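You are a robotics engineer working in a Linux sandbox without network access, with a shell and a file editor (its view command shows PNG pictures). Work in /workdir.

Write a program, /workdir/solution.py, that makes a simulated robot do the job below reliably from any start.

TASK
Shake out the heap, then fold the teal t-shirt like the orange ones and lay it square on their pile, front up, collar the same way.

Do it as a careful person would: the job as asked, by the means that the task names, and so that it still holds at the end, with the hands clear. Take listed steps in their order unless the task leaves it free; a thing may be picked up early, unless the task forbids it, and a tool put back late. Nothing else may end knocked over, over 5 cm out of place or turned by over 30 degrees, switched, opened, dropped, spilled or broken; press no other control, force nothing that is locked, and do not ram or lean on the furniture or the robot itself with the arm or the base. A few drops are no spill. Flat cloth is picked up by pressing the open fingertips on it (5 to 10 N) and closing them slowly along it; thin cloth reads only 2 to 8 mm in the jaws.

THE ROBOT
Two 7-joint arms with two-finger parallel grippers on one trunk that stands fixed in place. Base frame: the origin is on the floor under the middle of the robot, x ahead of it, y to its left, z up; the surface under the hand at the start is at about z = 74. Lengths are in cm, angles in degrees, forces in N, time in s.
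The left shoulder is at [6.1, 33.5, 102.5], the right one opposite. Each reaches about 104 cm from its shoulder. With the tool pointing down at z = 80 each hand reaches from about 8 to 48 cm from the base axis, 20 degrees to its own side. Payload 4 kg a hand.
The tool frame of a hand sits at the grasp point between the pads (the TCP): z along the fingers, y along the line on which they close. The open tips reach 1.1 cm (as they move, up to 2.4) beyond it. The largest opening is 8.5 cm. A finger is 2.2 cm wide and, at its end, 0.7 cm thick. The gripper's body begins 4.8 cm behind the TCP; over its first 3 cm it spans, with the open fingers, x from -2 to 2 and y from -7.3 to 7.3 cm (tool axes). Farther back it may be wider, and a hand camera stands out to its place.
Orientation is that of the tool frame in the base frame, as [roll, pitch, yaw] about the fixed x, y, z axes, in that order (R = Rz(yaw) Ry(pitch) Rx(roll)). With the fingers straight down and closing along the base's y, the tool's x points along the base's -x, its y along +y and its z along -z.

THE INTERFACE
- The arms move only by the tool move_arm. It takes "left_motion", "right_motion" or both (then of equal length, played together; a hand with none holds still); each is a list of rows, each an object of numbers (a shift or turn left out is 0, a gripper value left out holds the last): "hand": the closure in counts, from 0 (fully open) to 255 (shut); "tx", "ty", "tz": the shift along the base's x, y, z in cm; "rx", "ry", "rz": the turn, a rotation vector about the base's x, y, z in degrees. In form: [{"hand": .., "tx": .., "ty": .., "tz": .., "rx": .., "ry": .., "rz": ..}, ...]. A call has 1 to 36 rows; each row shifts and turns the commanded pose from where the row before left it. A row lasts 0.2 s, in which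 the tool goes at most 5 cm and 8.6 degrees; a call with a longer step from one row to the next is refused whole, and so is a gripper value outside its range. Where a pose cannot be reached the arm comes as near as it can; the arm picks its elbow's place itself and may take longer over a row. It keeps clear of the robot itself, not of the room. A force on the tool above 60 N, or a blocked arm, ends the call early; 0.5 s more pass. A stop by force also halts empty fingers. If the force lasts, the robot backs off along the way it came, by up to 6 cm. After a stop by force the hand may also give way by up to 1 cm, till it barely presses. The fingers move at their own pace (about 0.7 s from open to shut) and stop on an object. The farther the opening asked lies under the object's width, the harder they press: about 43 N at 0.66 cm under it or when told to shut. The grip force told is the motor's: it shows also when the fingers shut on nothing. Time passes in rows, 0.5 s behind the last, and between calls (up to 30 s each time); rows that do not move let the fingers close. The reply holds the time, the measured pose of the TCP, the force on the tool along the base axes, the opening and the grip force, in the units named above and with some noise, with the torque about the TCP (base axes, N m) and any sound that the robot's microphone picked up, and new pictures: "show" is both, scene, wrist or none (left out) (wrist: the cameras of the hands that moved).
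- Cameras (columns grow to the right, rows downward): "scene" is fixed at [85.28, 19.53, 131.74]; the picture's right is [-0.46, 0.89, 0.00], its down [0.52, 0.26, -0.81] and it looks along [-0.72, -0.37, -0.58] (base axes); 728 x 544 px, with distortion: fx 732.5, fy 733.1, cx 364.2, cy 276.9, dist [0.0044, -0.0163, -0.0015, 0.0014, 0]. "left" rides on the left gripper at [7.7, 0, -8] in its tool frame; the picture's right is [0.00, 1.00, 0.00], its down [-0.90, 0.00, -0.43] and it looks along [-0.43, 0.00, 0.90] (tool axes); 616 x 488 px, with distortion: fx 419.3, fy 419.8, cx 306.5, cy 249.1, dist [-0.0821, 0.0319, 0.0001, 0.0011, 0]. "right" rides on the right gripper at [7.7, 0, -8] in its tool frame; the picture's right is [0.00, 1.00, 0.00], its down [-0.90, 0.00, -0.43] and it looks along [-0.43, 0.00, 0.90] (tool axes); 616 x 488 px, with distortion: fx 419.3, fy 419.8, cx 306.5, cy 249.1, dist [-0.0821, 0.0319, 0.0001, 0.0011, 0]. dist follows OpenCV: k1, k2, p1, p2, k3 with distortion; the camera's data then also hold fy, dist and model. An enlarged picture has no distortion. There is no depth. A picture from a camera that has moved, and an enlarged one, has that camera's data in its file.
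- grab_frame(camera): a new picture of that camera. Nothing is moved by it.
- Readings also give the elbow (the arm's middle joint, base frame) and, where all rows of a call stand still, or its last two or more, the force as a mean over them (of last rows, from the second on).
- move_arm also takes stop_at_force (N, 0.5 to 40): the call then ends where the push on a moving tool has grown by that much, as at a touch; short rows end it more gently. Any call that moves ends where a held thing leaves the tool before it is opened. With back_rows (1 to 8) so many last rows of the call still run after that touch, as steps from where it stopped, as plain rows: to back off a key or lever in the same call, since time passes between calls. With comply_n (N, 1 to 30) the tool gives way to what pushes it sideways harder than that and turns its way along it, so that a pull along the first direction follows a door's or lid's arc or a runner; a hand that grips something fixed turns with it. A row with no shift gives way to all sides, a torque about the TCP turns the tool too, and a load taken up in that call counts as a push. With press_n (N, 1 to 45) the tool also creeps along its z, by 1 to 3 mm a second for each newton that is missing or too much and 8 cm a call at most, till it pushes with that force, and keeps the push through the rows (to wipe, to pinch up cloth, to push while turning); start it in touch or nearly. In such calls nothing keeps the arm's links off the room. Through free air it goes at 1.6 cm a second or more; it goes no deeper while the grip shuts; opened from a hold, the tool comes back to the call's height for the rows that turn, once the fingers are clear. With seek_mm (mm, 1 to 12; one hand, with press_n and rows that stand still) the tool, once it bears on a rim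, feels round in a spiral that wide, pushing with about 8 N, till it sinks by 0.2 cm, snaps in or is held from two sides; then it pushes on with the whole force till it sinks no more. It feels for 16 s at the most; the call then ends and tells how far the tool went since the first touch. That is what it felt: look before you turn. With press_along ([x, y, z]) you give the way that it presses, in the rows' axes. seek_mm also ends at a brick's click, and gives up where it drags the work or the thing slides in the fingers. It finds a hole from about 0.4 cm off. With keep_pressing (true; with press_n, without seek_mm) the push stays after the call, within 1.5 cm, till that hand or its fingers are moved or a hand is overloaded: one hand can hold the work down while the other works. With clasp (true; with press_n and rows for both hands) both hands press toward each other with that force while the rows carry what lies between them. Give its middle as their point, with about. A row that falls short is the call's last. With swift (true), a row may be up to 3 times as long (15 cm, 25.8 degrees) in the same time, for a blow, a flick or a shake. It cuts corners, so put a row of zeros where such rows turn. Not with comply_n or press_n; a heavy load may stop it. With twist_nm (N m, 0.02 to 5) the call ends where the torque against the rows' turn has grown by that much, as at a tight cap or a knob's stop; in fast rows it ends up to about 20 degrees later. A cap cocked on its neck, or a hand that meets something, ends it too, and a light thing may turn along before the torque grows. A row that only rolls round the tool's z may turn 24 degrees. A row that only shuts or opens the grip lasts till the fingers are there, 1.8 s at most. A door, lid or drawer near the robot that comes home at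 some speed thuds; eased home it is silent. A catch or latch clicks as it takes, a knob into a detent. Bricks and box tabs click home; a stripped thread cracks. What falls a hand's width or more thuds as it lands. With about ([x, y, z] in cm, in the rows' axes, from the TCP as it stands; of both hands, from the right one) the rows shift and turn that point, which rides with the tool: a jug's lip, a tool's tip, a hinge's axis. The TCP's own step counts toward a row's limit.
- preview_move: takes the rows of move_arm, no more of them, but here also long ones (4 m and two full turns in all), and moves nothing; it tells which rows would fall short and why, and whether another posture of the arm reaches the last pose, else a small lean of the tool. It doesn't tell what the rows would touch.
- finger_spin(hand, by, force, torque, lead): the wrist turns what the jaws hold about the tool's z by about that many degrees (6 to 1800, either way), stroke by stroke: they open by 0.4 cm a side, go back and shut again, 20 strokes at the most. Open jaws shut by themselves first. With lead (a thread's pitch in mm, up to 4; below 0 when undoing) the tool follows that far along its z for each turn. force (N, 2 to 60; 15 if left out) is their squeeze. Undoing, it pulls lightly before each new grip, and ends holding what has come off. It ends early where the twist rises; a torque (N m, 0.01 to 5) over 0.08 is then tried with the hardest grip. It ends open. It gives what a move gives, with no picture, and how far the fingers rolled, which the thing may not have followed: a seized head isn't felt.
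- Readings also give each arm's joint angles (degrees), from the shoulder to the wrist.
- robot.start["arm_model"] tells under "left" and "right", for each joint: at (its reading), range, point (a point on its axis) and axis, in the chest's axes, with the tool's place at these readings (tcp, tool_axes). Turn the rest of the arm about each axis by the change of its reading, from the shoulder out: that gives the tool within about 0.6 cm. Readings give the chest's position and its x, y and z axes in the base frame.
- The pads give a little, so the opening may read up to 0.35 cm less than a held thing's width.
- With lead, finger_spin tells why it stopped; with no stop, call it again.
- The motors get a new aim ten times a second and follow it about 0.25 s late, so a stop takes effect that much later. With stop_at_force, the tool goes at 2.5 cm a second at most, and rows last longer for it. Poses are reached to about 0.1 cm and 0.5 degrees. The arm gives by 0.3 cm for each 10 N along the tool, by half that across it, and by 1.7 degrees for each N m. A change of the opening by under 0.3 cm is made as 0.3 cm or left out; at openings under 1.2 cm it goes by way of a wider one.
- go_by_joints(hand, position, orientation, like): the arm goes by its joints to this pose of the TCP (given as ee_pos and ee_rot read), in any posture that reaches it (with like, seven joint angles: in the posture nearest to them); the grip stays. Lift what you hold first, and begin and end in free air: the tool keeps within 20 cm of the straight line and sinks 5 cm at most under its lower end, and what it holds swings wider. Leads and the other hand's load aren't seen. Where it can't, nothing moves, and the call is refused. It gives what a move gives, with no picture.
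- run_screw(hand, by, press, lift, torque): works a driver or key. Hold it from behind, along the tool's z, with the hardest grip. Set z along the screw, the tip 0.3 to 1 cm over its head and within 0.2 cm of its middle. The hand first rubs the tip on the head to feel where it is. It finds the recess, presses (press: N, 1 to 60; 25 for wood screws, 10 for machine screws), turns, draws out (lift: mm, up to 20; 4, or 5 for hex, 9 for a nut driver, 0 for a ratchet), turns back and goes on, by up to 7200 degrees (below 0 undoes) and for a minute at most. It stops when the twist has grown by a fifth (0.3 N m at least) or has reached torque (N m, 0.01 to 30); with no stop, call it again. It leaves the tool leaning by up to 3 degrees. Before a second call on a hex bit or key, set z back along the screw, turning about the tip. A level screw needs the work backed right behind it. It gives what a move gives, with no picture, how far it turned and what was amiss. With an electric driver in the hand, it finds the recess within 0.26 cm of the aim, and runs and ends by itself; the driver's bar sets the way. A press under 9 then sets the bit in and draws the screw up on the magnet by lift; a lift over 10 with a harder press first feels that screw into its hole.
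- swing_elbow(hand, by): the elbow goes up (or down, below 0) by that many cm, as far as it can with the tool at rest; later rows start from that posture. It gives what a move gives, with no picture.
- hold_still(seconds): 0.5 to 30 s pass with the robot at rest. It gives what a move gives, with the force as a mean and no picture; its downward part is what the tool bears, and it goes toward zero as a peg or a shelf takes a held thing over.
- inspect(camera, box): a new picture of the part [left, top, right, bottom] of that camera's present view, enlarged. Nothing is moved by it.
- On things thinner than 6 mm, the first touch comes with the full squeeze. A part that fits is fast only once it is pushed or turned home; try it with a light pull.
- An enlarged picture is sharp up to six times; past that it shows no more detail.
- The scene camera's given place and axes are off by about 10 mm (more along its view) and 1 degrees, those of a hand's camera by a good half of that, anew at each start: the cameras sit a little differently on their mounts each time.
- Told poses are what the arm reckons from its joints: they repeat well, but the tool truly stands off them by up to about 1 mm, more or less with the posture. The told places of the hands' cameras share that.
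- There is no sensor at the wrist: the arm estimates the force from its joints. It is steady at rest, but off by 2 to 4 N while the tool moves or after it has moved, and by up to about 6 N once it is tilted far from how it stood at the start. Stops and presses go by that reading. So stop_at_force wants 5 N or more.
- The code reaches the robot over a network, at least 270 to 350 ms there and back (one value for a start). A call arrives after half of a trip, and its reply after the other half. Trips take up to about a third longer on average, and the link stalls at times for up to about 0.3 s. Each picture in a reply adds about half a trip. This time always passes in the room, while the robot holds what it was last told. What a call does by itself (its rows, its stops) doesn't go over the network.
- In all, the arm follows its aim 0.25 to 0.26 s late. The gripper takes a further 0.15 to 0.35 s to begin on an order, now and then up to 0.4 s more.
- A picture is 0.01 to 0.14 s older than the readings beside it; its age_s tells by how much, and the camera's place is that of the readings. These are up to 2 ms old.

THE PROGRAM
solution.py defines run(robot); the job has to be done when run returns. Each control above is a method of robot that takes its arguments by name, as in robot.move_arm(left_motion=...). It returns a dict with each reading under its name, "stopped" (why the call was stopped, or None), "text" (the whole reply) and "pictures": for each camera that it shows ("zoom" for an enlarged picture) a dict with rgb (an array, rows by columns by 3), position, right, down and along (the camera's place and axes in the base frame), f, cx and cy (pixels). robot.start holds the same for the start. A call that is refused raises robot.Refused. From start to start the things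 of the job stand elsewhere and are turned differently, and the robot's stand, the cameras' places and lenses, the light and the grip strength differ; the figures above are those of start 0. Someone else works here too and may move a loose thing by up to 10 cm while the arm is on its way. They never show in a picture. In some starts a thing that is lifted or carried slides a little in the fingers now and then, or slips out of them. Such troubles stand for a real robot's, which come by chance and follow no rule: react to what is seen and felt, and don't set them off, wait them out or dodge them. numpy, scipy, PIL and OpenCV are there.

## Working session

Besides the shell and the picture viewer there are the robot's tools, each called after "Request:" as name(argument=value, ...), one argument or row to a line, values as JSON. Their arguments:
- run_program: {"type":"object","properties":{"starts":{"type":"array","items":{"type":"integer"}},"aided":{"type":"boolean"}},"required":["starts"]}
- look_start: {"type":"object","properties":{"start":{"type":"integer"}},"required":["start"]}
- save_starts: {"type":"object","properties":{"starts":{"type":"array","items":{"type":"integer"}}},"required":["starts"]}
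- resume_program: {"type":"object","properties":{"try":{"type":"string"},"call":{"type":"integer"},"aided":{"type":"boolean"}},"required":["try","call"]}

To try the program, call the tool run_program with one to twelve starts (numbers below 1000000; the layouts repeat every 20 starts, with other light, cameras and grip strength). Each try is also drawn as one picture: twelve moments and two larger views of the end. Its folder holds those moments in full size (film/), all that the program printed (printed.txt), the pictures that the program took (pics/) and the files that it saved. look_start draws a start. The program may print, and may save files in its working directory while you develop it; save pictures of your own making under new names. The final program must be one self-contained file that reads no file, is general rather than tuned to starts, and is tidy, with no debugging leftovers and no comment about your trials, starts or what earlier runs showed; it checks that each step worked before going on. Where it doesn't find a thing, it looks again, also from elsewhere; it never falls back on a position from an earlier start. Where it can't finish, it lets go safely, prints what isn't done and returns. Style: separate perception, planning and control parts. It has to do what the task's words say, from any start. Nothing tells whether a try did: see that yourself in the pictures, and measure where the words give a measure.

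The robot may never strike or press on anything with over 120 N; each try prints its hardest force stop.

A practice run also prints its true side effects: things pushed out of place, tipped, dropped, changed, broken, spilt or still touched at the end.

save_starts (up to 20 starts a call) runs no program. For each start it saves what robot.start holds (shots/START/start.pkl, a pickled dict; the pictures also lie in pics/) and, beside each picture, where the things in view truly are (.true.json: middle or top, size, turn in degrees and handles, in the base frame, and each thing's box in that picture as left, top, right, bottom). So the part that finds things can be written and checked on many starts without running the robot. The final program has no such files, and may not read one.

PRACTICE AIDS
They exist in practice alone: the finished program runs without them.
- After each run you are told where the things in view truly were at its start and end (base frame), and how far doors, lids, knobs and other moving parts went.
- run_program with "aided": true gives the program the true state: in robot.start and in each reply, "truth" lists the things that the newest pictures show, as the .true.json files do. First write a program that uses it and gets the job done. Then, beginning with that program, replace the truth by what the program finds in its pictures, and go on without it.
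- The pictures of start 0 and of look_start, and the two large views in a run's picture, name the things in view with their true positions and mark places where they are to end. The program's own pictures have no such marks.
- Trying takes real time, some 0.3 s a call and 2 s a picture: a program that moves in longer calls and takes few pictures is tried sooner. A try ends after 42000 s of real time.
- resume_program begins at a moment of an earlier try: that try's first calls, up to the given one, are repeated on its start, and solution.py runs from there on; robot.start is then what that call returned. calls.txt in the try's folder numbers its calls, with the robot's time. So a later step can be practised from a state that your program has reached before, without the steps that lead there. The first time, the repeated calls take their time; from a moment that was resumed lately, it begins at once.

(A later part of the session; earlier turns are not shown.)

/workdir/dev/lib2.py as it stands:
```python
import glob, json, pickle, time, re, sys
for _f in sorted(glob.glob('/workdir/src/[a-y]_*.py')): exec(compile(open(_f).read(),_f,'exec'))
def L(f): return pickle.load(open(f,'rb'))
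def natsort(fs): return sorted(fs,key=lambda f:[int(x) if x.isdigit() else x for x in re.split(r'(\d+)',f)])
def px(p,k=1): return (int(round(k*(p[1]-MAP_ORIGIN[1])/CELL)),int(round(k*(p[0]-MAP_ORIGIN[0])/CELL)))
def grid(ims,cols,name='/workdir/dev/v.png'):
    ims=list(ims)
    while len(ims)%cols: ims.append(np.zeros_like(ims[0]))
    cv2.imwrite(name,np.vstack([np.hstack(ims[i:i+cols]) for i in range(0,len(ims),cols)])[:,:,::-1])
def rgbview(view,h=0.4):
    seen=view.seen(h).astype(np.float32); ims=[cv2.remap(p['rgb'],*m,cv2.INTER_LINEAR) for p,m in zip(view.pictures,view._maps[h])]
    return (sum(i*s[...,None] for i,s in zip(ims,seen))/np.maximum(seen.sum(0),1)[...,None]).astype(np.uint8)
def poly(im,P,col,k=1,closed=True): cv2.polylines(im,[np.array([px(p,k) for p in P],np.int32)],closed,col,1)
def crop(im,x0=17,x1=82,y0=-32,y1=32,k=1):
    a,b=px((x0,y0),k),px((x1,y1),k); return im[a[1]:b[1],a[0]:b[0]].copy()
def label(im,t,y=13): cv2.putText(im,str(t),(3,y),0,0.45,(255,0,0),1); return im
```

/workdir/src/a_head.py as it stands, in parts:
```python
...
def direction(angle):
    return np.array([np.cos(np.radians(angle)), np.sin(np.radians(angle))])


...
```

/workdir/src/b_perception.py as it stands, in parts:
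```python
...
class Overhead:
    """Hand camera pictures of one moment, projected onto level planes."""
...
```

```bash
cd /workdir; head -40 runs/006_start2/printed.txt | cut -c1-330; echo; for s in 0 1 2 3 4 5 6 7 8 9 10 11; do echo "== $s"; grep -v "^   t=\|^LOOK\|^   fit\|no plan\|^ *$" runs/006_start$s/printed.txt | cut -c1-130 | head -14; done
```

```text
   t=20.9 real=23 n=9 {'show': 'wrist'} None | l [48.0, 20.0, 106.0] F[-0.2, 0.0, -2.0] w8.51 g0.1 q7=40.2 el[16, 34, 144] | r [47.9, -20.0, 106.0] F[-0.4, 0.1, 1.7] w8.51 g0.1 q7=35.5 el[16, -36, 143] |
   t=25.0 real=30 n=15 {'show': 'wrist'} None | l [52.0, 18.0, 108.1] F[-2.8, 0.3, -1.4] w8.51 g0.1 q7=-66.9 el[22, 28, 141] | r [52.0, -18.0, 108.0] F[0.4, 0.7, 3.2] w8.51 g0.0 q7=-72.2 el[23, -30, 141] |
   t=28.7 real=36 n=13 {'show': 'wrist'} None | l [48.0, 20.1, 116.0] F[0.2, -0.1, -1.1] w8.51 g0.1 q7=8.7 el[-1, 35, 144] | r [48.1, -20.0, 116.0] F[0.5, 0.6, 1.2] w8.51 g0.1 q7=14.7 el[-1, -33, 144] |
   t=31.0 real=40 n=5 {'show': 'wrist'} None | l [47.0, 15.0, 126.0] F[-0.2, -1.5, -2.2] w8.51 g0.0 q7=-32.2 el[9, 32, 144] | r [47.0, -15.0, 126.0] F[-0.8, -0.6, 0.2] w8.51 g0.1 q7=-34.4 el[10, -33, 144] |
   t=34.8 real=48 n=5 {'show': 'wrist'} None | l [47.6, 30.9, 117.0] F[-1.9, -2.6, -1.4] w8.51 g0.1 q7=-5.0 el[3, 34, 144] | r [47.0, -15.1, 126.0] F[0.7, 0.2, -0.8] w8.51 g0.0 q7=-34.4 el[10, -33, 144] |
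LOOK 1 active 0 {'own_corners': [[45.9, -4.5, 74.1], [53.1, -3.7, 74.1], [58.7, -13.9, 74.1], [48.3, 3.6, 74.1]], 'neck': [62.2, -6.3, 74.5], 'lies_open': 0.21, 'top_z': 85.1}
   t=37.5 real=53 n=5 {'show': 'wrist'} None | l [47.0, 14.9, 126.1] F[-0.5, 0.2, -3.2] w8.51 g0.1 q7=-32.5 el[10, 33, 144] | r [47.0, -15.0, 126.0] F[-0.4, 0.6, 2.9] w8.51 g0.1 q7=-34.8 el[10, -33, 144] |
LOOK 2 active 0 {'own_corners': [[45.9, -4.5, 74.1], [53.1, -3.7, 74.1], [58.7, -13.9, 74.1], [48.3, 3.6, 74.1]], 'neck': [62.2, -6.3, 74.5], 'lies_open': 0.21, 'top_z': 85.1}
   fit 38 share 0.14 extra 4 frame [62.2 -0.9] -137
   no plan <genexpr>
DO shake out {'left': ([47.6, 4.5, 76.3, 27.9, 0.0, 0.0], [36.9, -18.0, 78.3, -60.0, 0.0, 0.0])}
   t=43.2 real=78 n=17 {} None | l [47.6, 4.4, 79.5] F[-0.6, -0.4, -2.8] w4.24 g0.0 q7=-71.4 el[32, 20, 133] | r [44.0, -31.0, 124.0] F[-0.5, 2.3, 3.0] w4.24 g0.1 q7=-2.1 el[3, -33, 144] |
   t=45.0 real=137 n=2 {'press_n': 7.0} None | l [47.6, 4.5, 78.9] F[0.3, -0.1, -2.9] w0.0 g28.7 q7=-71.5 el[33, 20, 132] |
shake out: the left hand holds nothing
   t=46.6 real=185 n=1 {} None | l [47.6, 4.4, 78.9] F[0.3, -0.2, -2.7] w4.56 g0.0 q7=-71.5 el[33, 20, 132] | r [44.0, -31.0, 124.0] F[-0.5, 2.3, 3.0] w4.51 g0.0 q7=-2.1 el[3, -33, 144] |
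   t=48.4 real=246 n=5 {} None | l [47.6, 4.4, 94.0] F[-1.2, 0.0, -1.7] w4.56 g0.1 q7=-68.3 el[26, 24, 138] | r [44.0, -31.0, 124.0] F[0.3, 2.4, 1.8] w4.51 g0.1 q7=-2.1 el[3, -33, 144] |
   t=51.0 real=257 n=9 {'show': 'wrist'} None | l [47.1, 15.0, 126.1] F[-1.8, -0.4, -1.9] w8.51 g0.0 q7=-32.3 el[10, 32, 144] | r [47.0, -14.9, 125.9] F[0.2, 0.2, 0.7] w8.51 g0.1 q7=-34.4 el[10, -33, 144] |
LOOK 3 active 8 {'own_corners': [[45.9, -4.5, 74.1], [53.1, -3.7, 74.1], [58.7, -13.9, 74.1], [48.3, 3.6, 74.1]], 'neck': [62.2, -6.3, 74.5], 'lies_open': 0.21, 'top_z': 85.1}
   fit 38 share 0.14 extra 3 frame [62.2 -0.9] -137
   no plan <genexpr>
DO shake out {'right': ([47.4, 4.4, 76.3, 33.1, 0.0, 0.0], [36.9, -18.0, 78.3, 120.0, 0.0, 0.0])}
   t=57.0 real=287 n=18 {} None | l [44.0, 31.0, 123.9] F[-0.9, -0.4, -2.9] w4.24 g0.0 q7=-3.9 el[3, 34, 145] | r [47.4, 4.3, 79.7] F[0.1, -0.6, 1.5] w4.16 g0.0 q7=-30.6 el[36, -19, 128] |
   t=58.8 real=347 n=2 {'press_n': 7.0} None | r [47.4, 4.2, 79.4] F[-1.6, 1.3, 3.6] w0.0 g29.9 q7=-30.7 el[37, -19, 128] |
shake out: the right hand holds nothing
   t=60.4 real=371 n=1 {} None | l [44.0, 31.0, 123.9] F[-0.9, -0.4, -2.8] w4.56 g0.0 q7=-3.9 el[3, 34, 145] | r [47.4, 4.3, 79.4] F[-1.6, 1.3, 3.6] w4.56 g0.1 q7=-30.7 el[37, -19, 128] |
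   t=62.2 real=430 n=5 {} None | l [44.0, 31.0, 123.9] F[-1.3, -1.0, -2.3] w4.56 g0.2 q7=-3.9 el[3, 34, 145] | r [47.4, 4.2, 94.0] F[-0.4, 0.1, 2.0] w4.56 g0.1 q7=-25.2 el[32, -22, 134] |
   t=65.2 real=443 n=10 {'show': 'wrist'} None | l [47.0, 15.0, 126.0] F[-1.0, -0.6, -1.9] w8.51 g0.0 q7=-31.9 el[10, 32, 144] | r [47.0, -15.0, 126.0] F[1.2, 0.4, 2.3] w8.51 g0.0 q7=-33.8 el[10, -33, 144] |
LOOK 4 active 15 {'own_corners': [[45.9, -4.5, 74.1], [53.1, -3.7, 74.1], [58.7, -13.9, 74.1], [48.3, 3.6, 74.1]], 'neck': [62.2, -6.3, 74.5], 'lies_open': 0.21, 'top_z': 85.1}
   fit 38 share 0.13 extra 3 frame [61.6 -0.2] -135
   no plan <genexpr>
DO shake out {'right': ([47.5, 4.5, 76.3, 31.2, 0.0, 0.0], [36.9, -18.0, 78.3, 120.0, 0.0, 0.0])}
   t=71.1 real=455 n=18 {} None | l [44.0, 31.0, 124.0] F[-1.6, -3.3, -1.2] w4.19 g0.0 q7=-4.0 el[3, 34, 144] | r [47.5, 4.5, 79.6] F[0.8, 0.7, 0.6] w4.24 g0.0 q7=-32.1 el[36, -19, 128] |
   t=72.9 real=472 n=2 {'press_n': 7.0} None | r [47.5, 4.5, 79.2] F[-0.2, -0.9, 1.0] w0.0 g28.7 q7=-32.2 el[36, -19, 128] |
shake out: the right hand holds nothing
   t=74.5 real=483 n=1 {} None | l [44.0, 31.0, 124.0] F[-1.7, -3.3, -1.3] w4.48 g0.0 q7=-4.0 el[3, 34, 144] | r [47.5, 4.5, 79.2] F[-0.2, -1.0, 1.0] w4.51 g0.0 q7=-32.2 el[36, -19, 128] |
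   t=76.3 real=505 n=5 {} None | l [44.0, 31.0, 124.0] F[-1.7, -3.3, -1.2] w4.48 g0.1 q7=-4.0 el[3, 34, 144] | r [47.5, 4.5, 94.0] F[0.0, -0.5, 0.7] w4.51 g0.1 q7=-26.8 el[32, -22, 134] |
   t=79.2 real=509 n=10 {'show': 'wrist'} None | l [47.1, 15.1, 126.0] F[-0.7, 0.2, -3.1] w8.48 g0.1 q7=-32.4 el[10, 32, 144] | r [47.0, -15.0, 126.0] F[-0.3, 0.0, 2.5] w8.51 g0.1 q7=-33.8 el[10, -33, 144] |
LOOK 5 active 23 {'own_corners': [[45.9, -4.5, 74.1], [53.1, -3.7, 74.1], [58.7, -13.9, 74.1], [48.3, 3.6, 74.1]], 'neck': [62.2, -6.3, 74.5], 'lies_open': 0.21, 'top_z': 85.1}
   fit 38 share 0.14 extra 3 frame [62.  -0.6] -136
   no plan <genexpr>

== 0
DO shake out {'left': ([56.4, -10.8, 76.3, -131.4, 0.0, 0.0], [31.9, -18.0, 78.3, -60.0, 0.0, 0.0])}
shake out: the left hand holds nothing
DO shake out {'left': ([46.4, 5.1, 76.3, -29.8, 0.0, 0.0], [31.9, -18.0, 78.3, -60.0, 0.0, 0.0])}
shake out: the left hand holds nothing
DO shake out {'left': ([55.9, -6.5, 76.3, -85.4, 0.0, 0.0], [31.9, -18.0, 78.3, -60.0, 0.0, 0.0])}
DO stretch {'right': ([29.4, -16.4, 76.3, -60.0, 0.0, 0.0], [27.3, -18.7, 77.3, 4.1, -2.0, 0.0]), 'left': ([58.9, -2.1, 76.3, -52.
DO shake out {'left': ([27.2, 11.3, 76.3, -135.4, 0.0, 0.0], [31.9, -18.0, 78.3, -60.0, 0.0, 0.0])}
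DO stretch {'right': ([31.3, -16.6, 76.3, -77.2, 0.0, 0.0], [35.3, -27.1, 77.3, -4.6, 0.0, 0.0]), 'left': ([70.6, 3.9, 76.3, -62.9
stretch: the right hand holds nothing
DO shake out {'left': ([32.8, -16.6, 76.3, -63.6, 0.0, 0.0], [31.9, -18.0, 78.3, -60.0, 0.0, 0.0])}
DO stretch {'right': ([32.8, -19.0, 76.3, -65.8, 0.0, 0.0], [35.2, -26.6, 77.3, 7.9, 0.0, 0.0]), 'left': ([71.4, 0.5, 76.3, -75.4,
DO shake out {'left': ([56.3, -7.6, 76.3, -83.9, 0.0, 0.0], [31.9, -18.0, 78.3, -60.0, 0.0, 0.0])}
DO stretch {'right': ([30.7, -17.9, 76.3, -55.3, 0.0, 0.0], [27.4, -26.1, 77.3, 7.6, -6.0, -4.0]), 'left': ([71.6, 3.2, 76.3, -56.
stretch: stopped in row 15 (right hand): the held thing left the tool; the commanded pose is now the measured one
== 1
DO shake out {'left': ([35.3, 5.9, 76.3, -127.5, 0.0, 0.0], [26.9, -12.0, 78.3, -60.0, 0.0, 0.0])}
shake out: the left hand holds nothing
DO shake out {'left': ([45.4, -10.0, 76.3, -23.9, 0.0, 0.0], [26.9, -12.0, 78.3, -60.0, 0.0, 0.0])}
shake out: the left hand holds nothing
DO shake out {'left': ([46.3, -9.7, 76.3, 1.0, 0.0, 0.0], [26.9, -12.0, 78.3, -60.0, 0.0, 0.0])}
shake out: the left hand holds nothing
DO shake out {'left': ([46.0, -9.9, 76.3, -10.3, 0.0, 0.0], [26.9, -12.0, 78.3, -60.0, 0.0, 0.0])}
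shake out: the left hand holds nothing
DO shake out {'left': ([46.2, -9.9, 76.3, 1.2, 0.0, 0.0], [26.9, -12.0, 78.3, -60.0, 0.0, 0.0])}
shake out: the left hand holds nothing
DO shake out {'left': ([46.2, -9.9, 76.3, -4.0, 0.0, 0.0], [26.9, -12.0, 78.3, -60.0, 0.0, 0.0])}
shake out: the left hand holds nothing
DO shake out {'left': ([46.1, -9.9, 76.3, -4.0, 0.0, 0.0], [26.9, -12.0, 78.3, -60.0, 0.0, 0.0])}
shake out: the left hand holds nothing
== 2
DO shake out {'left': ([47.6, 4.5, 76.3, 27.9, 0.0, 0.0], [36.9, -18.0, 78.3, -60.0, 0.0, 0.0])}
shake out: the left hand holds nothing
DO shake out {'right': ([47.4, 4.4, 76.3, 33.1, 0.0, 0.0], [36.9, -18.0, 78.3, 120.0, 0.0, 0.0])}
shake out: the right hand holds nothing
DO shake out {'right': ([47.5, 4.5, 76.3, 31.2, 0.0, 0.0], [36.9, -18.0, 78.3, 120.0, 0.0, 0.0])}
shake out: the right hand holds nothing
DO shake out {'left': ([47.6, 4.5, 76.3, 29.9, 0.0, 0.0], [36.9, -18.0, 78.3, -60.0, 0.0, 0.0])}
shake out: the left hand holds nothing
DO shake out {'left': ([47.7, 4.5, 76.3, 28.5, 0.0, 0.0], [36.9, -18.0, 78.3, -60.0, 0.0, 0.0])}
shake out: the left hand holds nothing
DO shake out {'left': ([47.6, 4.5, 76.3, 29.9, 0.0, 0.0], [36.9, -18.0, 78.3, -60.0, 0.0, 0.0])}
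shake out: the left hand holds nothing
DO shake out {'right': ([47.6, 4.5, 76.3, 30.9, 0.0, 0.0], [36.9, -18.0, 78.3, 120.0, 0.0, 0.0])}
shake out: the right hand holds nothing
== 3
DO shake out {'right': ([42.7, 5.1, 76.3, 30.1, 0.0, 0.0], [31.9, -18.0, 78.3, 120.0, 0.0, 0.0])}
shake out: the right hand holds nothing
DO shake out {'right': ([42.5, 4.9, 76.3, 33.0, 0.0, 0.0], [31.9, -18.0, 78.3, 120.0, 0.0, 0.0])}
shake out: the right hand holds nothing
DO shake out {'left': ([42.6, 5.1, 76.3, 28.7, 0.0, 0.0], [31.9, -18.0, 78.3, -60.0, 0.0, 0.0])}
shake out: the left hand holds nothing
DO shake out {'right': ([42.5, 4.9, 76.3, 33.0, 0.0, 0.0], [31.9, -18.0, 78.3, 120.0, 0.0, 0.0])}
shake out: the right hand holds nothing
DO shake out {'left': ([42.7, 5.1, 76.3, 29.7, 0.0, 0.0], [31.9, -18.0, 78.3, -60.0, 0.0, 0.0])}
shake out: the left hand holds nothing
DO shake out {'right': ([42.6, 5.0, 76.3, 31.1, 0.0, 0.0], [31.9, -18.0, 78.3, 120.0, 0.0, 0.0])}
shake out: the right hand holds nothing
DO shake out {'right': ([42.5, 4.9, 76.3, 31.7, 0.0, 0.0], [31.9, -18.0, 78.3, 120.0, 0.0, 0.0])}
shake out: the right hand holds nothing
== 4
DO shake out {'left': ([56.4, -5.8, 76.3, -133.7, 0.0, 0.0], [31.9, -13.0, 78.3, -60.0, 0.0, 0.0])}
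DO stretch {'right': ([32.6, -12.1, 76.3, -58.1, 0.0, 0.0], [34.5, -21.8, 77.3, 17.0, 0.0, 0.0]), 'left': ([68.5, 4.5, 76.3, -61.9
DO lay open {'right': ([54.9, 7.4, 76.3, 164.9, 0.0, 0.0], [42.2, -21.4, 77.3, 17.8, 0.0, 0.0]), 'left': ([29.7, 14.2, 76.3, -15.1
DO lay open {'right': ([43.2, -21.2, 76.3, 178.3, 0.0, 0.0], [42.2, -21.4, 77.3, 178.4, 0.0, 0.0]), 'left': ([66.9, -16.6, 76.1, 1
DO lay open {'right': ([42.6, -21.3, 76.3, 178.4, 0.0, 0.0], [42.2, -21.4, 77.3, 178.4, 0.0, 0.0]), 'left': ([65.4, -15.7, 76.2, 1
lay open: stopped in row 6 (right hand): the arm was blocked; the commanded pose is now the measured one
DO shake out {'right': ([66.6, -17.3, 76.3, 44.9, 0.0, 0.0], [31.9, -13.0, 78.3, 120.0, 0.0, 0.0])}
DO stretch {'right': ([30.4, -14.2, 76.3, -61.8, 0.0, 0.0], [27.3, -19.1, 77.3, -7.7, -2.0, 0.0]), 'left': ([65.7, 11.4, 76.3, -54
stretch: the right hand holds nothing
DO shake out {'left': ([31.8, -13.0, 76.3, -53.0, 0.0, 0.0], [31.9, -13.0, 78.3, -60.0, 0.0, 0.0])}
shake out: the left hand holds nothing
DO shake out {'left': ([31.1, -13.0, 76.3, -61.1, 0.0, 0.0], [31.9, -13.0, 78.3, -60.0, 0.0, 0.0])}
shake out: the left hand holds nothing
DO shake out {'left': ([31.1, -13.0, 76.3, -61.8, 0.0, 0.0], [31.9, -13.0, 78.3, -60.0, 0.0, 0.0])}
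== 5
DO shake out {'left': ([49.9, -8.9, 76.3, -146.3, 0.0, 0.0], [27.1, -13.0, 78.3, -60.0, 0.0, 0.0])}
shake out: the left hand holds nothing
DO shake out {'left': ([49.7, -9.1, 76.3, -148.0, 0.0, 0.0], [27.1, -13.0, 78.3, -60.0, 0.0, 0.0])}
shake out: the left hand holds nothing
DO shake out {'left': ([49.7, -9.1, 76.3, -148.5, 0.0, 0.0], [27.1, -13.0, 78.3, -60.0, 0.0, 0.0])}
shake out: the left hand holds nothing
DO shake out {'left': ([49.7, -9.1, 76.3, -149.0, 0.0, 0.0], [27.1, -13.0, 78.3, -60.0, 0.0, 0.0])}
shake out: the left hand holds nothing
DO shake out {'left': ([49.7, -9.1, 76.3, -148.2, 0.0, 0.0], [27.1, -13.0, 78.3, -60.0, 0.0, 0.0])}
shake out: the left hand holds nothing
DO shake out {'left': ([49.8, -9.1, 76.3, -146.1, 0.0, 0.0], [27.1, -13.0, 78.3, -60.0, 0.0, 0.0])}
shake out: the left hand holds nothing
DO shake out {'left': ([49.7, -9.1, 76.3, -147.6, 0.0, 0.0], [27.1, -13.0, 78.3, -60.0, 0.0, 0.0])}
shake out: the left hand holds nothing
== 6
DO shake out {'right': ([44.5, -19.4, 76.3, -18.0, 0.0, 0.0], [27.1, -22.8, 78.3, -60.0, -4.0, -4.0])}
shake out: the right hand holds nothing
DO shake out {'right': ([35.4, -3.4, 76.3, 51.2, 0.0, 0.0], [27.1, -22.8, 78.3, 120.0, -4.0, -4.0])}
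shake out: the right hand holds nothing
DO shake out {'right': ([45.7, -19.2, 76.3, 21.4, 0.0, 0.0], [27.1, -22.8, 78.3, -60.0, -4.0, -4.0])}
shake out: the right hand holds nothing
DO shake out {'right': ([45.8, -19.2, 76.3, 26.5, 0.0, 0.0], [27.1, -22.8, 78.3, -60.0, -4.0, -4.0])}
shake out: the right hand holds nothing
DO shake out {'right': ([44.6, -19.5, 76.3, -14.9, 0.0, 0.0], [27.1, -22.8, 78.3, -60.0, -4.0, -4.0])}
shake out: the right hand holds nothing
DO shake out {'right': ([44.6, -19.5, 76.3, -12.4, 0.0, 0.0], [27.1, -22.8, 78.3, -60.0, -4.0, -4.0])}
shake out: the right hand holds nothing
DO shake out {'right': ([45.8, -19.3, 76.3, 28.4, 0.0, 0.0], [27.1, -22.8, 78.3, -60.0, -4.0, -4.0])}
shake out: the right hand holds nothing
== 7
DO shake out {'left': ([37.5, 9.9, 76.3, -148.5, 0.0, 0.0], [26.9, -10.0, 78.3, -60.0, 0.0, 0.0])}
shake out: the left hand holds nothing
DO shake out {'left': ([37.5, 9.9, 76.3, 29.6, 0.0, 0.0], [26.9, -10.0, 78.3, -60.0, 0.0, 0.0])}
shake out: the left hand holds nothing
DO shake out {'left': ([37.4, 9.8, 76.3, -147.7, 0.0, 0.0], [26.9, -10.0, 78.3, -60.0, 0.0, 0.0])}
shake out: the left hand holds nothing
DO shake out {'left': ([37.5, 9.9, 76.3, -149.2, 0.0, 0.0], [26.9, -10.0, 78.3, -60.0, 0.0, 0.0])}
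shake out: the left hand holds nothing
DO shake out {'left': ([37.4, 9.8, 76.3, -146.5, 0.0, 0.0], [26.9, -10.0, 78.3, -60.0, 0.0, 0.0])}
shake out: the left hand holds nothing
DO shake out {'left': ([37.4, 9.8, 76.3, -147.7, 0.0, 0.0], [26.9, -10.0, 78.3, -60.0, 0.0, 0.0])}
shake out: the left hand holds nothing
DO shake out {'left': ([37.5, 9.8, 76.3, -149.1, 0.0, 0.0], [26.9, -10.0, 78.3, -60.0, 0.0, 0.0])}
shake out: the left hand holds nothing
== 8
DO shake out {'left': ([43.2, 9.3, 76.3, 0.1, 0.0, 0.0], [31.9, -12.0, 78.3, -60.0, 0.0, 0.0])}
shake out: the left hand holds nothing
DO shake out {'left': ([54.5, -9.1, 76.3, -147.9, 0.0, 0.0], [31.9, -12.0, 78.3, -60.0, 0.0, 0.0])}
shake out: the left hand holds nothing
DO shake out {'left': ([54.5, -9.1, 76.3, -149.1, 0.0, 0.0], [31.9, -12.0, 78.3, -60.0, 0.0, 0.0])}
shake out: the left hand holds nothing
DO shake out {'left': ([54.7, -8.9, 76.3, -145.7, 0.0, 0.0], [31.9, -12.0, 78.3, -60.0, 0.0, 0.0])}
shake out: the left hand holds nothing
DO shake out {'left': ([54.5, -9.0, 76.3, -147.7, 0.0, 0.0], [31.9, -12.0, 78.3, -60.0, 0.0, 0.0])}
shake out: the left hand holds nothing
DO shake out {'left': ([54.6, -9.0, 76.3, -147.7, 0.0, 0.0], [31.9, -12.0, 78.3, -60.0, 0.0, 0.0])}
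shake out: the left hand holds nothing
DO shake out {'left': ([54.5, -9.1, 76.3, -148.4, 0.0, 0.0], [31.9, -12.0, 78.3, -60.0, 0.0, 0.0])}
shake out: the left hand holds nothing
== 9
DO shake out {'left': ([35.7, 6.2, 76.3, -135.2, 0.0, 0.0], [26.9, -12.0, 78.3, -60.0, 0.0, 0.0])}
shake out: the left hand holds nothing
DO shake out {'left': ([35.5, 5.3, 76.3, -123.1, 0.0, 0.0], [26.9, -12.0, 78.3, -60.0, 0.0, 0.0])}
shake out: the left hand holds nothing
DO shake out {'left': ([45.2, -9.8, 76.3, -19.0, 0.0, 0.0], [26.9, -12.0, 78.3, -60.0, 0.0, 0.0])}
shake out: the left hand holds nothing
DO shake out {'left': ([45.6, -9.7, 76.3, -9.2, 0.0, 0.0], [26.9, -12.0, 78.3, -60.0, 0.0, 0.0])}
shake out: the left hand holds nothing
DO shake out {'left': ([45.6, -9.5, 76.3, -9.9, 0.0, 0.0], [26.9, -12.0, 78.3, -60.0, 0.0, 0.0])}
shake out: the left hand holds nothing
DO shake out {'left': ([45.8, -9.5, 76.3, -2.7, 0.0, 0.0], [26.9, -12.0, 78.3, -60.0, 0.0, 0.0])}
shake out: the left hand holds nothing
DO shake out {'left': ([45.3, -9.7, 76.3, -15.5, 0.0, 0.0], [26.9, -12.0, 78.3, -60.0, 0.0, 0.0])}
shake out: the left hand holds nothing
== 10
DO shake out {'left': ([51.4, -5.6, 76.3, -131.2, 0.0, 0.0], [26.7, -12.0, 78.3, -60.0, 0.0, 0.0])}
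DO stretch {'right': ([27.2, -11.3, 76.3, -57.4, 0.0, 0.0], [29.4, -20.0, 77.3, 21.6, 0.0, 0.0]), 'left': ([64.4, 3.0, 76.3, -61.8
DO lay open {'right': ([48.5, 9.4, 76.3, 163.5, 0.0, 0.0], [37.0, -21.4, 77.3, 17.8, 0.0, 0.0]), 'left': ([23.6, 16.7, 76.3, -16.5
lay open: the right hand holds nothing
DO lay open {'right': ([48.5, 9.4, 76.3, 162.9, 0.0, 0.0], [37.0, -21.4, 77.3, 17.8, 0.0, 0.0]), 'left': ([24.7, 16.7, 76.3, -17.1
DO lay open {'right': ([37.3, -21.4, 76.3, 181.2, 0.0, 0.0], [37.0, -21.4, 77.3, 181.2, 0.0, 0.0]), 'left': ([59.6, -16.0, 76.3, 1
lay open: stopped in row 11 (right hand): the arm was blocked (upper arm on something outside); the commanded pose is now the meas
DO lay open {'right': ([37.3, -21.4, 76.3, 181.2, 0.0, 0.0], [37.0, -21.4, 77.3, 181.2, 0.0, 0.0]), 'left': ([59.6, -16.0, 76.3, 1
lay open: stopped in row 13 (right hand): the arm was blocked (upper arm on something outside); the commanded pose is now the meas
DO lay open {'right': ([37.3, -21.4, 76.3, 181.1, 0.0, 0.0], [37.0, -21.4, 77.3, 181.2, 0.0, 0.0]), 'left': ([59.6, -15.9, 76.3, 1
lay open: stopped in row 21 (right hand): the arm was blocked (upper arm on something outside); the commanded pose is now the meas
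DO lay open {'right': ([37.3, -21.4, 76.3, 181.1, 0.0, 0.0], [37.0, -21.4, 77.3, 181.2, 0.0, 0.0]), 'left': ([59.6, -16.0, 76.3, 1
lay open: stopped in row 25 (right hand): the arm was blocked (upper arm on something outside); the commanded pose is now the meas
DO lay open {'right': ([37.3, -21.3, 76.3, 181.2, 0.0, 0.0], [37.0, -21.4, 77.3, 181.2, 0.0, 0.0]), 'left': ([59.6, -16.0, 76.3, 1
== 11
DO shake out {'left': ([52.5, -3.0, 76.3, -79.1, 0.0, 0.0], [26.9, -9.0, 78.3, -60.0, 0.0, 0.0])}
shake out: the left hand holds nothing
DO shake out {'left': ([42.5, 9.4, 76.3, -39.3, 0.0, 0.0], [26.9, -9.0, 78.3, -60.0, 0.0, 0.0])}
shake out: the left hand holds nothing
DO shake out {'left': ([42.1, 9.5, 76.3, -28.5, 0.0, 0.0], [26.9, -9.0, 78.3, -60.0, 0.0, 0.0])}
shake out: the left hand holds nothing
DO shake out {'left': ([42.1, 9.7, 76.3, -31.9, 0.0, 0.0], [26.9, -9.0, 78.3, -60.0, 0.0, 0.0])}
shake out: the left hand holds nothing
DO shake out {'left': ([42.3, 9.7, 76.3, -34.0, 0.0, 0.0], [26.9, -9.0, 78.3, -60.0, 0.0, 0.0])}
shake out: the left hand holds nothing
DO shake out {'left': ([42.1, 9.7, 76.3, -31.4, 0.0, 0.0], [26.9, -9.0, 78.3, -60.0, 0.0, 0.0])}
shake out: the left hand holds nothing
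DO shake out {'left': ([42.2, 9.7, 76.3, -33.3, 0.0, 0.0], [26.9, -9.0, 78.3, -60.0, 0.0, 0.0])}
shake out: the left hand holds nothing
```

```bash
cd /workdir; cat dev/base.py | sed -n 1,64p | cut -c1-240; grep -n "press_n\|pinch" dev/e3.py | cut -c1-240; echo; grep -h -B1 "press_n" runs/006_start{0,4,10}/printed.txt | cut -c1-250 | head -80
```

```text
import time, pickle, os
import numpy as np
import cv2
from scipy.spatial.transform import Rotation as Rot

SIDES = ("left", "right")
def rz(a): return Rot.from_euler("z", a, degrees=True).as_matrix()
def ry(a): return Rot.from_euler("y", a, degrees=True).as_matrix()
def rx(a): return Rot.from_euler("x", a, degrees=True).as_matrix()
DOWN = np.diag([-1.0, 1.0, -1.0])
def down(yaw=0, tilt=0):
    """tilt>0: fingers lean forward (along the yawed x)"""
    return rz(yaw) @ ry(-tilt) @ DOWN

class Bot:
    def __init__(s, robot):
        s.r = robot; s.last = robot.start; s.t0 = time.time(); s.log = []; s.n = 0
    def pos(s, side): return np.array(s.last[side + "_ee_pos"], float)
    def rot(s, side): return Rot.from_euler("xyz", s.last[side + "_ee_rot"], degrees=True).as_matrix()
    def note(s, name, rep):
        s.n += 1
        if "left_ee_pos" in rep: s.last = rep
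        l = s.last
        print(f"#{s.n} {name} real={time.time()-s.t0:.0f} t={l['time']} stop={rep.get('stopped')}")
        for a in SIDES:
            print("    ", a, l[a+"_ee_pos"], l[a+"_ee_rot"], "F", l[a+"_contact_force"], "w", l[a+"_gripper_width"], l[a+"_grasp_force"], l[a+"_joint angles"])
        for t in rep.get("truth", []) or []:
            if isinstance(t, dict) and "teal" in t.get("name", ""): print("     truth", t)
        return rep
    def call(s, name, **kw):
        return s.note(name, getattr(s.r, name)(**kw))
    def rows(s, left=None, right=None, **kw):
        n = len(left or right); rep = None
        for i in range(0, n, 36):
            a = {}
            if left: a["left_motion"] = left[i:i+36]
            if right: a["right_motion"] = right[i:i+36]
            k = dict(kw)
            if i + 36 < n: k.pop("show", None)
            rep = s.call("move_arm", **a, **k)
            if rep["stopped"]: break
        return rep
    def path(s, left=None, right=None, step=4.8, turn=8.3, **kw):
        """lists of (pos, R, hand[, nrows]) played leg by leg"""
        legs = {a: w for a, w in (("left", left), ("right", right)) if w}
        cur = {a: (s.pos(a), s.rot(a)) for a in legs}
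        out = {a: [] for a in legs}
        for i in range(len(next(iter(legs.values())))):
            d = {}; n = 1
            for a, w in legs.items():
                p, R, h = w[i][:3]
                p = cur[a][0] if p is None else np.array(p, float)
                R = cur[a][1] if R is None else R
                rv = Rot.from_matrix(R @ cur[a][1].T).as_rotvec(degrees=True)
                d[a] = (p - cur[a][0], rv, h); cur[a] = (p, R)
                n = max(n, int(np.ceil(np.linalg.norm(d[a][0]) / step)), int(np.ceil(np.linalg.norm(rv) / turn)), w[i][3] if len(w[i]) > 3 else 1)
            for a, (dp, rv, h) in d.items():
                for k in range(n):
                    row = dict(zip(("tx", "ty", "tz", "rx", "ry", "rz"), [float(v) / n for v in (*dp, *rv)]))
                    if h is not None: row["hand"] = h
                    out[a].append(row)
        return s.rows(**out, **kw)
    def save(s, name, obj):
        pickle.dump(obj, open(name + ".pkl", "wb"))
27:    if not pinch(b, {"right": (tip + 1.5 * u, ang(u) + 90 * tang)}, mode): print("MISS"); return
37:    if not pinch(b, {"left": (g, ang(u) + 90 * tang)}, mode): print("MISS"); return
53:        if not pinch(b, g, mode): print("MISS"); return

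   t=46.2 real=144 n=26 {} None | l [56.4, -10.8, 79.6] F[-2.5, -1.4, 0.9] w4.19 g0.1 q7=74.7 el[40, 15, 119] | r [44.0, -31.1, 124.0] F[-1.5, -0.2, 0.3] w4.22 g0.0 q7=-1.9 el[3, -33, 144] |
   t=50.5 real=456 n=2 {'press_n': 7.0} None | l [56.4, -10.7, 77.4] F[-1.9, -2.4, 5.0] w0.06 g42.8 q7=74.2 el[41, 15, 118] |
--
   t=64.5 real=616 n=17 {} None | l [46.4, 5.1, 79.6] F[-1.0, -1.1, 1.0] w4.22 g0.1 q7=-21.5 el[33, 23, 133] | r [43.9, -31.0, 124.1] F[0.2, -0.9, 0.7] w4.22 g0.1 q7=-2.0 el[3, -33, 144] |
   t=70.2 real=677 n=2 {'press_n': 7.0} None | l [46.5, 5.1, 76.7] F[-2.2, -1.3, 7.1] w0.0 g31.3 q7=-22.4 el[34, 22, 132] |
--
   t=83.8 real=744 n=20 {} None | l [55.9, -6.5, 79.6] F[-1.3, -1.8, 1.6] w4.22 g0.1 q7=30.8 el[39, 18, 123] | r [44.0, -31.1, 124.0] F[0.5, 0.4, 0.4] w4.22 g0.1 q7=-1.9 el[3, -33, 144] |
   t=88.0 real=811 n=2 {'press_n': 7.0} None | l [55.9, -6.5, 78.1] F[-1.7, -1.8, 5.3] w0.32 g43.0 q7=30.6 el[40, 17, 122] |
--
   t=114.6 real=1059 n=20 {} None | l [58.8, -2.1, 77.7] F[-2.0, -2.0, 0.6] w3.39 g0.0 q7=10.5 el[39, 17, 124] | r [29.5, -16.5, 77.6] F[0.4, -1.3, 1.0] w3.46 g0.0 q7=-121.9 el[26, -25, 139] |
   t=118.2 real=1117 n=2 {'press_n': 7.0} None | r [29.5, -16.4, 77.0] F[1.3, -1.4, 5.9] w0.26 g43.3 q7=-122.5 el[26, -24, 138] | l [58.9, -2.2, 76.7] F[-2.7, -1.2, 6.9] w0.19 g42.9 q7=10.4 el[39, 17, 123] |
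--
   t=145.6 real=1365 n=28 {} None | l [27.1, 11.4, 77.2] F[-1.2, -1.1, 0.7] w4.16 g0.0 q7=73.5 el[24, 20, 138] | r [44.1, -31.0, 124.0] F[-0.7, -0.5, 0.8] w4.22 g0.1 q7=0.2 el[3, -32, 144] |
   t=148.2 real=1395 n=2 {'press_n': 7.0} None | l [27.1, 11.4, 76.7] F[-1.3, -0.4, 6.5] w0.19 g42.8 q7=73.2 el[24, 19, 138] |
--
   t=176.0 real=1573 n=22 {} None | l [70.6, 3.9, 77.6] F[-0.8, -2.7, -0.5] w3.46 g0.0 q7=40.9 el[43, 17, 116] | r [31.2, -16.5, 77.6] F[0.4, -1.3, 0.0] w3.39 g0.1 q7=-143.0 el[27, -26, 138] |
   t=179.5 real=1617 n=2 {'press_n': 7.0} None | r [31.3, -16.6, 76.6] F[-0.7, -0.9, 7.0] w0.0 g33.6 q7=-144.2 el[28, -25, 138] | l [70.7, 3.8, 76.7] F[-2.7, -0.3, 7.0] w0.26 g42.7 q7=40.9 el[43, 17, 115] |
--
   t=195.1 real=1672 n=21 {} None | l [32.7, -16.6, 77.2] F[-0.7, -0.8, 1.7] w4.16 g0.0 q7=-3.5 el[24, 6, 129] | r [44.0, -31.0, 124.0] F[-0.9, 0.1, -0.6] w4.22 g0.1 q7=-1.8 el[3, -33, 144] |
   t=197.8 real=1697 n=2 {'press_n': 7.0} None | l [32.8, -16.7, 76.8] F[-0.9, -0.3, 6.8] w0.19 g43.2 q7=-3.2 el[24, 5, 129] |
--
   t=227.1 real=1883 n=21 {} None | l [71.4, 0.5, 77.6] F[-1.1, -1.0, 1.5] w3.36 g0.1 q7=54.5 el[43, 17, 116] | r [32.8, -19.0, 77.6] F[0.6, -1.1, 0.5] w3.36 g0.0 q7=-117.7 el[27, -27, 138] |
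   t=230.3 real=1924 n=2 {'press_n': 7.0} None | r [32.8, -19.0, 76.9] F[0.9, -0.9, 7.1] w0.19 g43.1 q7=-118.2 el[28, -26, 138] | l [71.5, 0.3, 76.8] F[-1.6, -0.4, 6.5] w0.26 g43.1 q7=54.5 el[43, 17, 116] |
--
   t=256.2 real=2106 n=22 {} None | l [56.2, -7.5, 77.2] F[-0.9, -2.1, 1.1] w4.19 g0.1 q7=45.4 el[35, 10, 123] | r [44.0, -31.0, 124.0] F[-0.9, 0.6, 1.9] w4.22 g0.3 q7=0.9 el[3, -31, 144] |
   t=258.5 real=2119 n=2 {'press_n': 7.0} None | l [56.3, -7.6, 76.7] F[-2.2, 0.0, 7.6] w0.26 g43.0 q7=45.5 el[35, 10, 123] |
--
   t=286.5 real=2241 n=20 {} None | l [71.6, 3.2, 77.5] F[-0.2, -2.4, 2.0] w3.46 g0.1 q7=38.6 el[42, 16, 116] | r [30.7, -17.9, 77.6] F[2.2, -0.2, 1.9] w3.39 g0.1 q7=-128.4 el[28, -28, 138] |
   t=291.2 real=2291 n=2 {'press_n': 7.0} None | r [30.8, -17.9, 76.6] F[1.9, -1.2, 5.6] w0.13 g42.9 q7=-130.2 el[28, -27, 138] | l [71.7, 3.1, 76.8] F[-2.6, 0.3, 7.2] w0.16 g42.7 q7=38.7 el[42, 16, 116] |
--
   t=307.1 real=2347 n=18 {} None | l [61.2, 4.9, 79.6] F[-0.8, -0.6, 0.9] w4.19 g0.0 q7=-27.1 el[35, 14, 126] | r [44.1, -31.0, 124.0] F[-2.0, 0.5, 0.7] w4.16 g0.1 q7=0.8 el[3, -32, 145] |
   t=309.0 real=2348 n=2 {'press_n': 7.0} None | l [61.2, 4.9, 79.3] F[-2.4, -1.2, 1.0] w0.0 g34.2 q7=-27.0 el[35, 13, 126] |
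--
   t=323.1 real=2360 n=18 {} None | l [61.2, 4.7, 79.6] F[-2.8, -0.6, 0.1] w4.19 g0.1 q7=-23.1 el[35, 14, 126] | r [44.1, -30.9, 124.0] F[-1.0, 0.9, 0.2] w4.19 g0.1 q7=1.1 el[3, -31, 144] |
   t=325.5 real=2362 n=2 {'press_n': 7.0} None | l [61.2, 4.7, 79.1] F[-2.3, -1.0, 1.1] w0.0 g34.6 q7=-23.1 el[35, 14, 126] |
--
   t=340.1 real=2375 n=18 {} None | l [61.3, 4.8, 79.6] F[-2.1, -1.1, 1.5] w4.19 g0.0 q7=-28.7 el[35, 14, 126] | r [44.1, -30.9, 124.0] F[-0.4, 1.0, -0.3] w4.22 g0.1 q7=1.5 el[3, -31, 144] |
   t=341.9 real=2376 n=2 {'press_n': 7.0} None | l [61.3, 4.7, 79.2] F[-1.9, -0.4, 1.5] w0.0 g35.1 q7=-28.7 el[35, 14, 126] |
--
   t=45.2 real=141 n=26 {} None | l [56.4, -5.7, 79.6] F[-1.1, 0.8, 1.9] w4.25 g0.1 q7=75.3 el[41, 20, 121] | r [43.9, -31.1, 124.0] F[0.0, -0.1, -1.6] w4.25 g0.1 q7=-2.7 el[3, -33, 144] |
   t=51.2 real=604 n=2 {'press_n': 7.0} None | l [56.5, -5.7, 77.3] F[-0.2, 1.6, 5.8] w0.15 g37.0 q7=74.7 el[42, 20, 120] |
--
   t=77.5 real=833 n=20 {} None | l [68.4, 4.4, 77.6] F[-1.5, -0.4, 0.7] w3.45 g0.1 q7=29.0 el[43, 21, 118] | r [32.6, -12.2, 77.7] F[0.3, -1.3, -1.1] w3.4 g0.1 q7=-115.6 el[26, -23, 138] |
   t=80.4 real=875 n=2 {'press_n': 7.0} None | r [32.6, -12.2, 76.8] F[-0.6, -1.3, 6.1] w0.2 g37.0 q7=-116.0 el[27, -22, 137] | l [68.6, 4.4, 76.8] F[-0.3, 1.5, 5.6] w0.2 g36.5 q7=28.9 el[44, 21, 117] |
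--
   t=108.4 real=1087 n=32 {} None | l [29.6, 14.1, 77.4] F[-0.6, 1.2, 0.7] w4.2 g0.0 q7=-39.8 el[25, 22, 139] | r [55.0, 7.4, 77.2] F[-0.2, 0.7, -1.2] w4.25 g0.0 q7=99.0 el[43, -20, 118] |
   t=110.8 real=1120 n=2 {'press_n': 7.0} None | r [55.0, 7.5, 76.7] F[-0.3, -1.1, 6.3] w0.2 g36.7 q7=98.9 el[43, -20, 118] | l [29.7, 14.1, 77.0] F[-0.1, 1.9, 5.5] w0.25 g36.9 q7=-40.1 el[25, 22, 138] |
--
   t=141.3 real=1346 n=34 {} None | l [66.9, -16.7, 77.2] F[0.0, 1.3, 1.6] w4.25 g0.2 q7=-58.7 el[33, 3, 115] | r [43.1, -21.3, 77.2] F[0.7, -0.1, -1.6] w4.25 g0.1 q7=119.4 el[34, -38, 133] |
   t=143.7 real=1372 n=2 {'press_n': 7.0} None | r [43.2, -21.3, 76.6] F[-1.3, -1.4, 6.6] w0.2 g37.0 q7=118.5 el[35, -38, 133] | l [67.2, -16.8, 77.0] F[-1.4, 1.4, 5.5] w0.33 g36.7 q7=-58.7 el[33, 3, 115] |
--
   t=171.3 real=1542 n=34 {} None | l [65.5, -15.6, 77.2] F[-1.2, 1.1, 0.8] w4.25 g0.1 q7=-61.1 el[34, 4, 115] | r [42.6, -21.4, 77.3] F[0.8, 0.7, -1.0] w4.15 g0.1 q7=114.7 el[34, -39, 133] |
   t=174.1 real=1574 n=2 {'press_n': 7.0} None | r [42.6, -21.4, 76.6] F[-0.5, -0.5, 7.0] w0.2 g36.8 q7=113.7 el[35, -38, 133] | l [65.8, -15.6, 77.0] F[-1.9, 1.4, 6.8] w0.35 g36.3 q7=-60.9 el[34, 4, 115] |
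--
   t=206.8 real=1757 n=20 {} None | l [44.1, 31.0, 124.0] F[-1.2, 1.5, 2.1] w4.15 g0.0 q7=-5.1 el[3, 34, 144] | r [66.6, -17.3, 77.3] F[1.2, -0.1, -1.1] w4.25 g0.0 q7=5.0 el[44, -37, 120] |
   t=209.0 real=1780 n=2 {'press_n': 7.0} None | r [66.6, -17.2, 76.9] F[-0.9, 0.0, 7.2] w0.33 g36.6 q7=4.9 el[44, -36, 119] |
--
   t=237.1 real=1967 n=20 {} None | l [65.7, 11.5, 77.7] F[-1.1, 1.1, 2.4] w3.35 g0.1 q7=30.8 el[41, 23, 124] | r [30.4, -14.2, 77.6] F[-0.1, 0.1, -0.6] w3.35 g0.0 q7=-133.9 el[28, -25, 138] |
   t=240.3 real=2002 n=2 {'press_n': 7.0} None | r [30.4, -14.2, 76.7] F[1.2, -0.5, 3.6] w0.0 g29.3 q7=-135.3 el[28, -24, 137] | l [65.7, 11.4, 76.7] F[-0.8, 0.0, 6.6] w0.25 g35.9 q7=30.8 el[41, 23, 124] |
--
   t=253.6 real=2043 n=19 {} None | l [31.9, -13.0, 79.6] F[-0.9, 1.5, 1.3] w4.2 g0.2 q7=-19.7 el[26, 10, 131] | r [44.0, -31.0, 124.0] F[0.7, 0.4, -1.9] w4.2 g0.2 q7=-1.6 el[3, -33, 144] |
   t=255.4 real=2055 n=2 {'press_n': 7.0} None | l [31.9, -13.0, 79.2] F[-1.0, 1.2, 1.4] w0.0 g26.6 q7=-19.8 el[26, 9, 131] |
--
   t=268.4 real=2082 n=19 {} None | l [31.2, -13.0, 79.5] F[-0.8, 1.3, 0.8] w4.25 g0.1 q7=-13.5 el[26, 10, 131] | r [43.9, -31.0, 124.0] F[1.4, 1.2, -1.7] w4.25 g0.0 q7=-1.9 el[3, -33, 145] |
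   t=270.7 real=2091 n=2 {'press_n': 7.0} None | l [31.2, -13.0, 79.1] F[-1.6, 1.3, 0.2] w0.0 g29.5 q7=-13.7 el[26, 10, 131] |
--
   t=283.5 real=2115 n=19 {} None | l [31.1, -13.0, 79.7] F[0.3, 1.9, 1.0] w4.25 g0.1 q7=-14.1 el[26, 10, 131] | r [43.9, -31.0, 124.0] F[1.0, 1.4, -1.4] w4.2 g0.1 q7=-1.0 el[3, -32, 144] |
   t=285.3 real=2120 n=2 {'press_n': 7.0} None | l [31.1, -13.0, 79.3] F[0.1, 1.4, 0.7] w0.0 g26.7 q7=-14.2 el[26, 10, 131] |
--
   t=298.0 real=2143 n=19 {} None | l [31.1, -13.1, 79.6] F[-0.6, 2.3, 1.0] w4.25 g0.0 q7=-18.5 el[26, 10, 131] | r [44.0, -31.0, 124.0] F[1.4, 0.8, -1.4] w4.2 g0.1 q7=-1.7 el[3, -33, 144] |
   t=299.8 real=2148 n=2 {'press_n': 7.0} None | l [31.1, -13.0, 79.1] F[-1.0, 2.3, 1.7] w0.0 g29.3 q7=-18.6 el[26, 10, 131] |
--
   t=312.5 real=2170 n=19 {} None | l [31.1, -13.1, 79.6] F[-0.7, 2.5, 1.7] w4.25 g0.1 q7=-18.9 el[26, 10, 131] | r [44.0, -31.0, 124.0] F[1.0, 0.6, -2.8] w4.15 g0.1 q7=-0.8 el[3, -32, 144] |
   t=314.5 real=2176 n=2 {'press_n': 7.0} None | l [31.1, -13.1, 79.2] F[-1.1, 1.6, 1.5] w0.0 g28.4 q7=-19.0 el[26, 10, 131] |
--
   t=328.1 real=2202 n=19 {} None | l [31.0, -13.2, 79.7] F[-1.0, 1.6, 1.0] w4.25 g0.1 q7=-18.6 el[26, 10, 131] | r [44.0, -31.0, 124.1] F[0.8, -0.8, -1.9] w4.2 g0.0 q7=-1.4 el[3, -32, 144] |
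   t=330.1 real=2206 n=2 {'press_n': 7.0} None | l [31.0, -13.2, 79.2] F[-1.2, 1.7, 0.5] w0.0 g29.8 q7=-18.7 el[26, 10, 131] |
--
   t=343.6 real=2227 n=19 {} None | l [31.1, -13.1, 79.6] F[-0.9, 1.0, 2.0] w4.28 g0.0 q7=-14.9 el[26, 10, 131] | r [44.0, -31.0, 124.0] F[0.4, -0.5, -2.4] w4.15 g0.0 q7=-1.4 el[3, -32, 145] |
   t=345.9 real=2231 n=2 {'press_n': 7.0} None | l [31.1, -13.0, 79.3] F[-0.6, 1.3, 1.0] w0.0 g30.0 q7=-15.1 el[26, 10, 131] |
```

```bash
cd /workdir; cat > dev/looks.py <<'EOF'
"""usage: looks.py RUN start[:first-last] ... : overhead of each look with the plan that followed it"""
exec(open('/workdir/dev/lib2.py').read())
run=sys.argv[1]; ims=[]; K=float(__import__('os').environ.get('K',0.8)); COLS=int(__import__('os').environ.get('C',5))
for a in sys.argv[2:]:
    s,_,r=a.partition(':'); fs=natsort(glob.glob(f'/workdir/runs/{run}_start{s}/look*.pkl')); D=[L(f) for f in fs]
    lo,hi=(int(x) for x in r.split('-')) if r else (2,99)
    for i,d in enumerate(D):
        if not lo<=i+1<=hi: continue
        im=rgbview(Overhead(d['pictures']))
        nx=D[i+1]['plan'] if i+1<len(D) else None
        if nx:
            for side,p in nx[1].items():
                u=direction(p[0,3]+90)*2.1; poly(im,[p[0,:2]-u,p[0,:2]+u],(255,0,255) if side=='left' else (255,255,0),closed=False)
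        if d['plan']:
            for side,p in d['plan'][1].items(): cv2.circle(im,px(p[-3,:2]),3,(255,255,255),1)
        t=[t for t in d['truth'] or [] if 'teal' in t['name']]
        im=cv2.resize(crop(im,17,85,-36,36),None,fx=K,fy=K,interpolation=cv2.INTER_AREA)
        ims.append(label(im,f"s{s} #{i+1} {d['plan'][0] if d['plan'] else ''} {t[0].get('lies_open') if t else ''}"))
grid(ims,COLS)
EOF
python dev/looks.py 006 0:3-13 4:3-8 10:3-6
```

```text
(no output)
```

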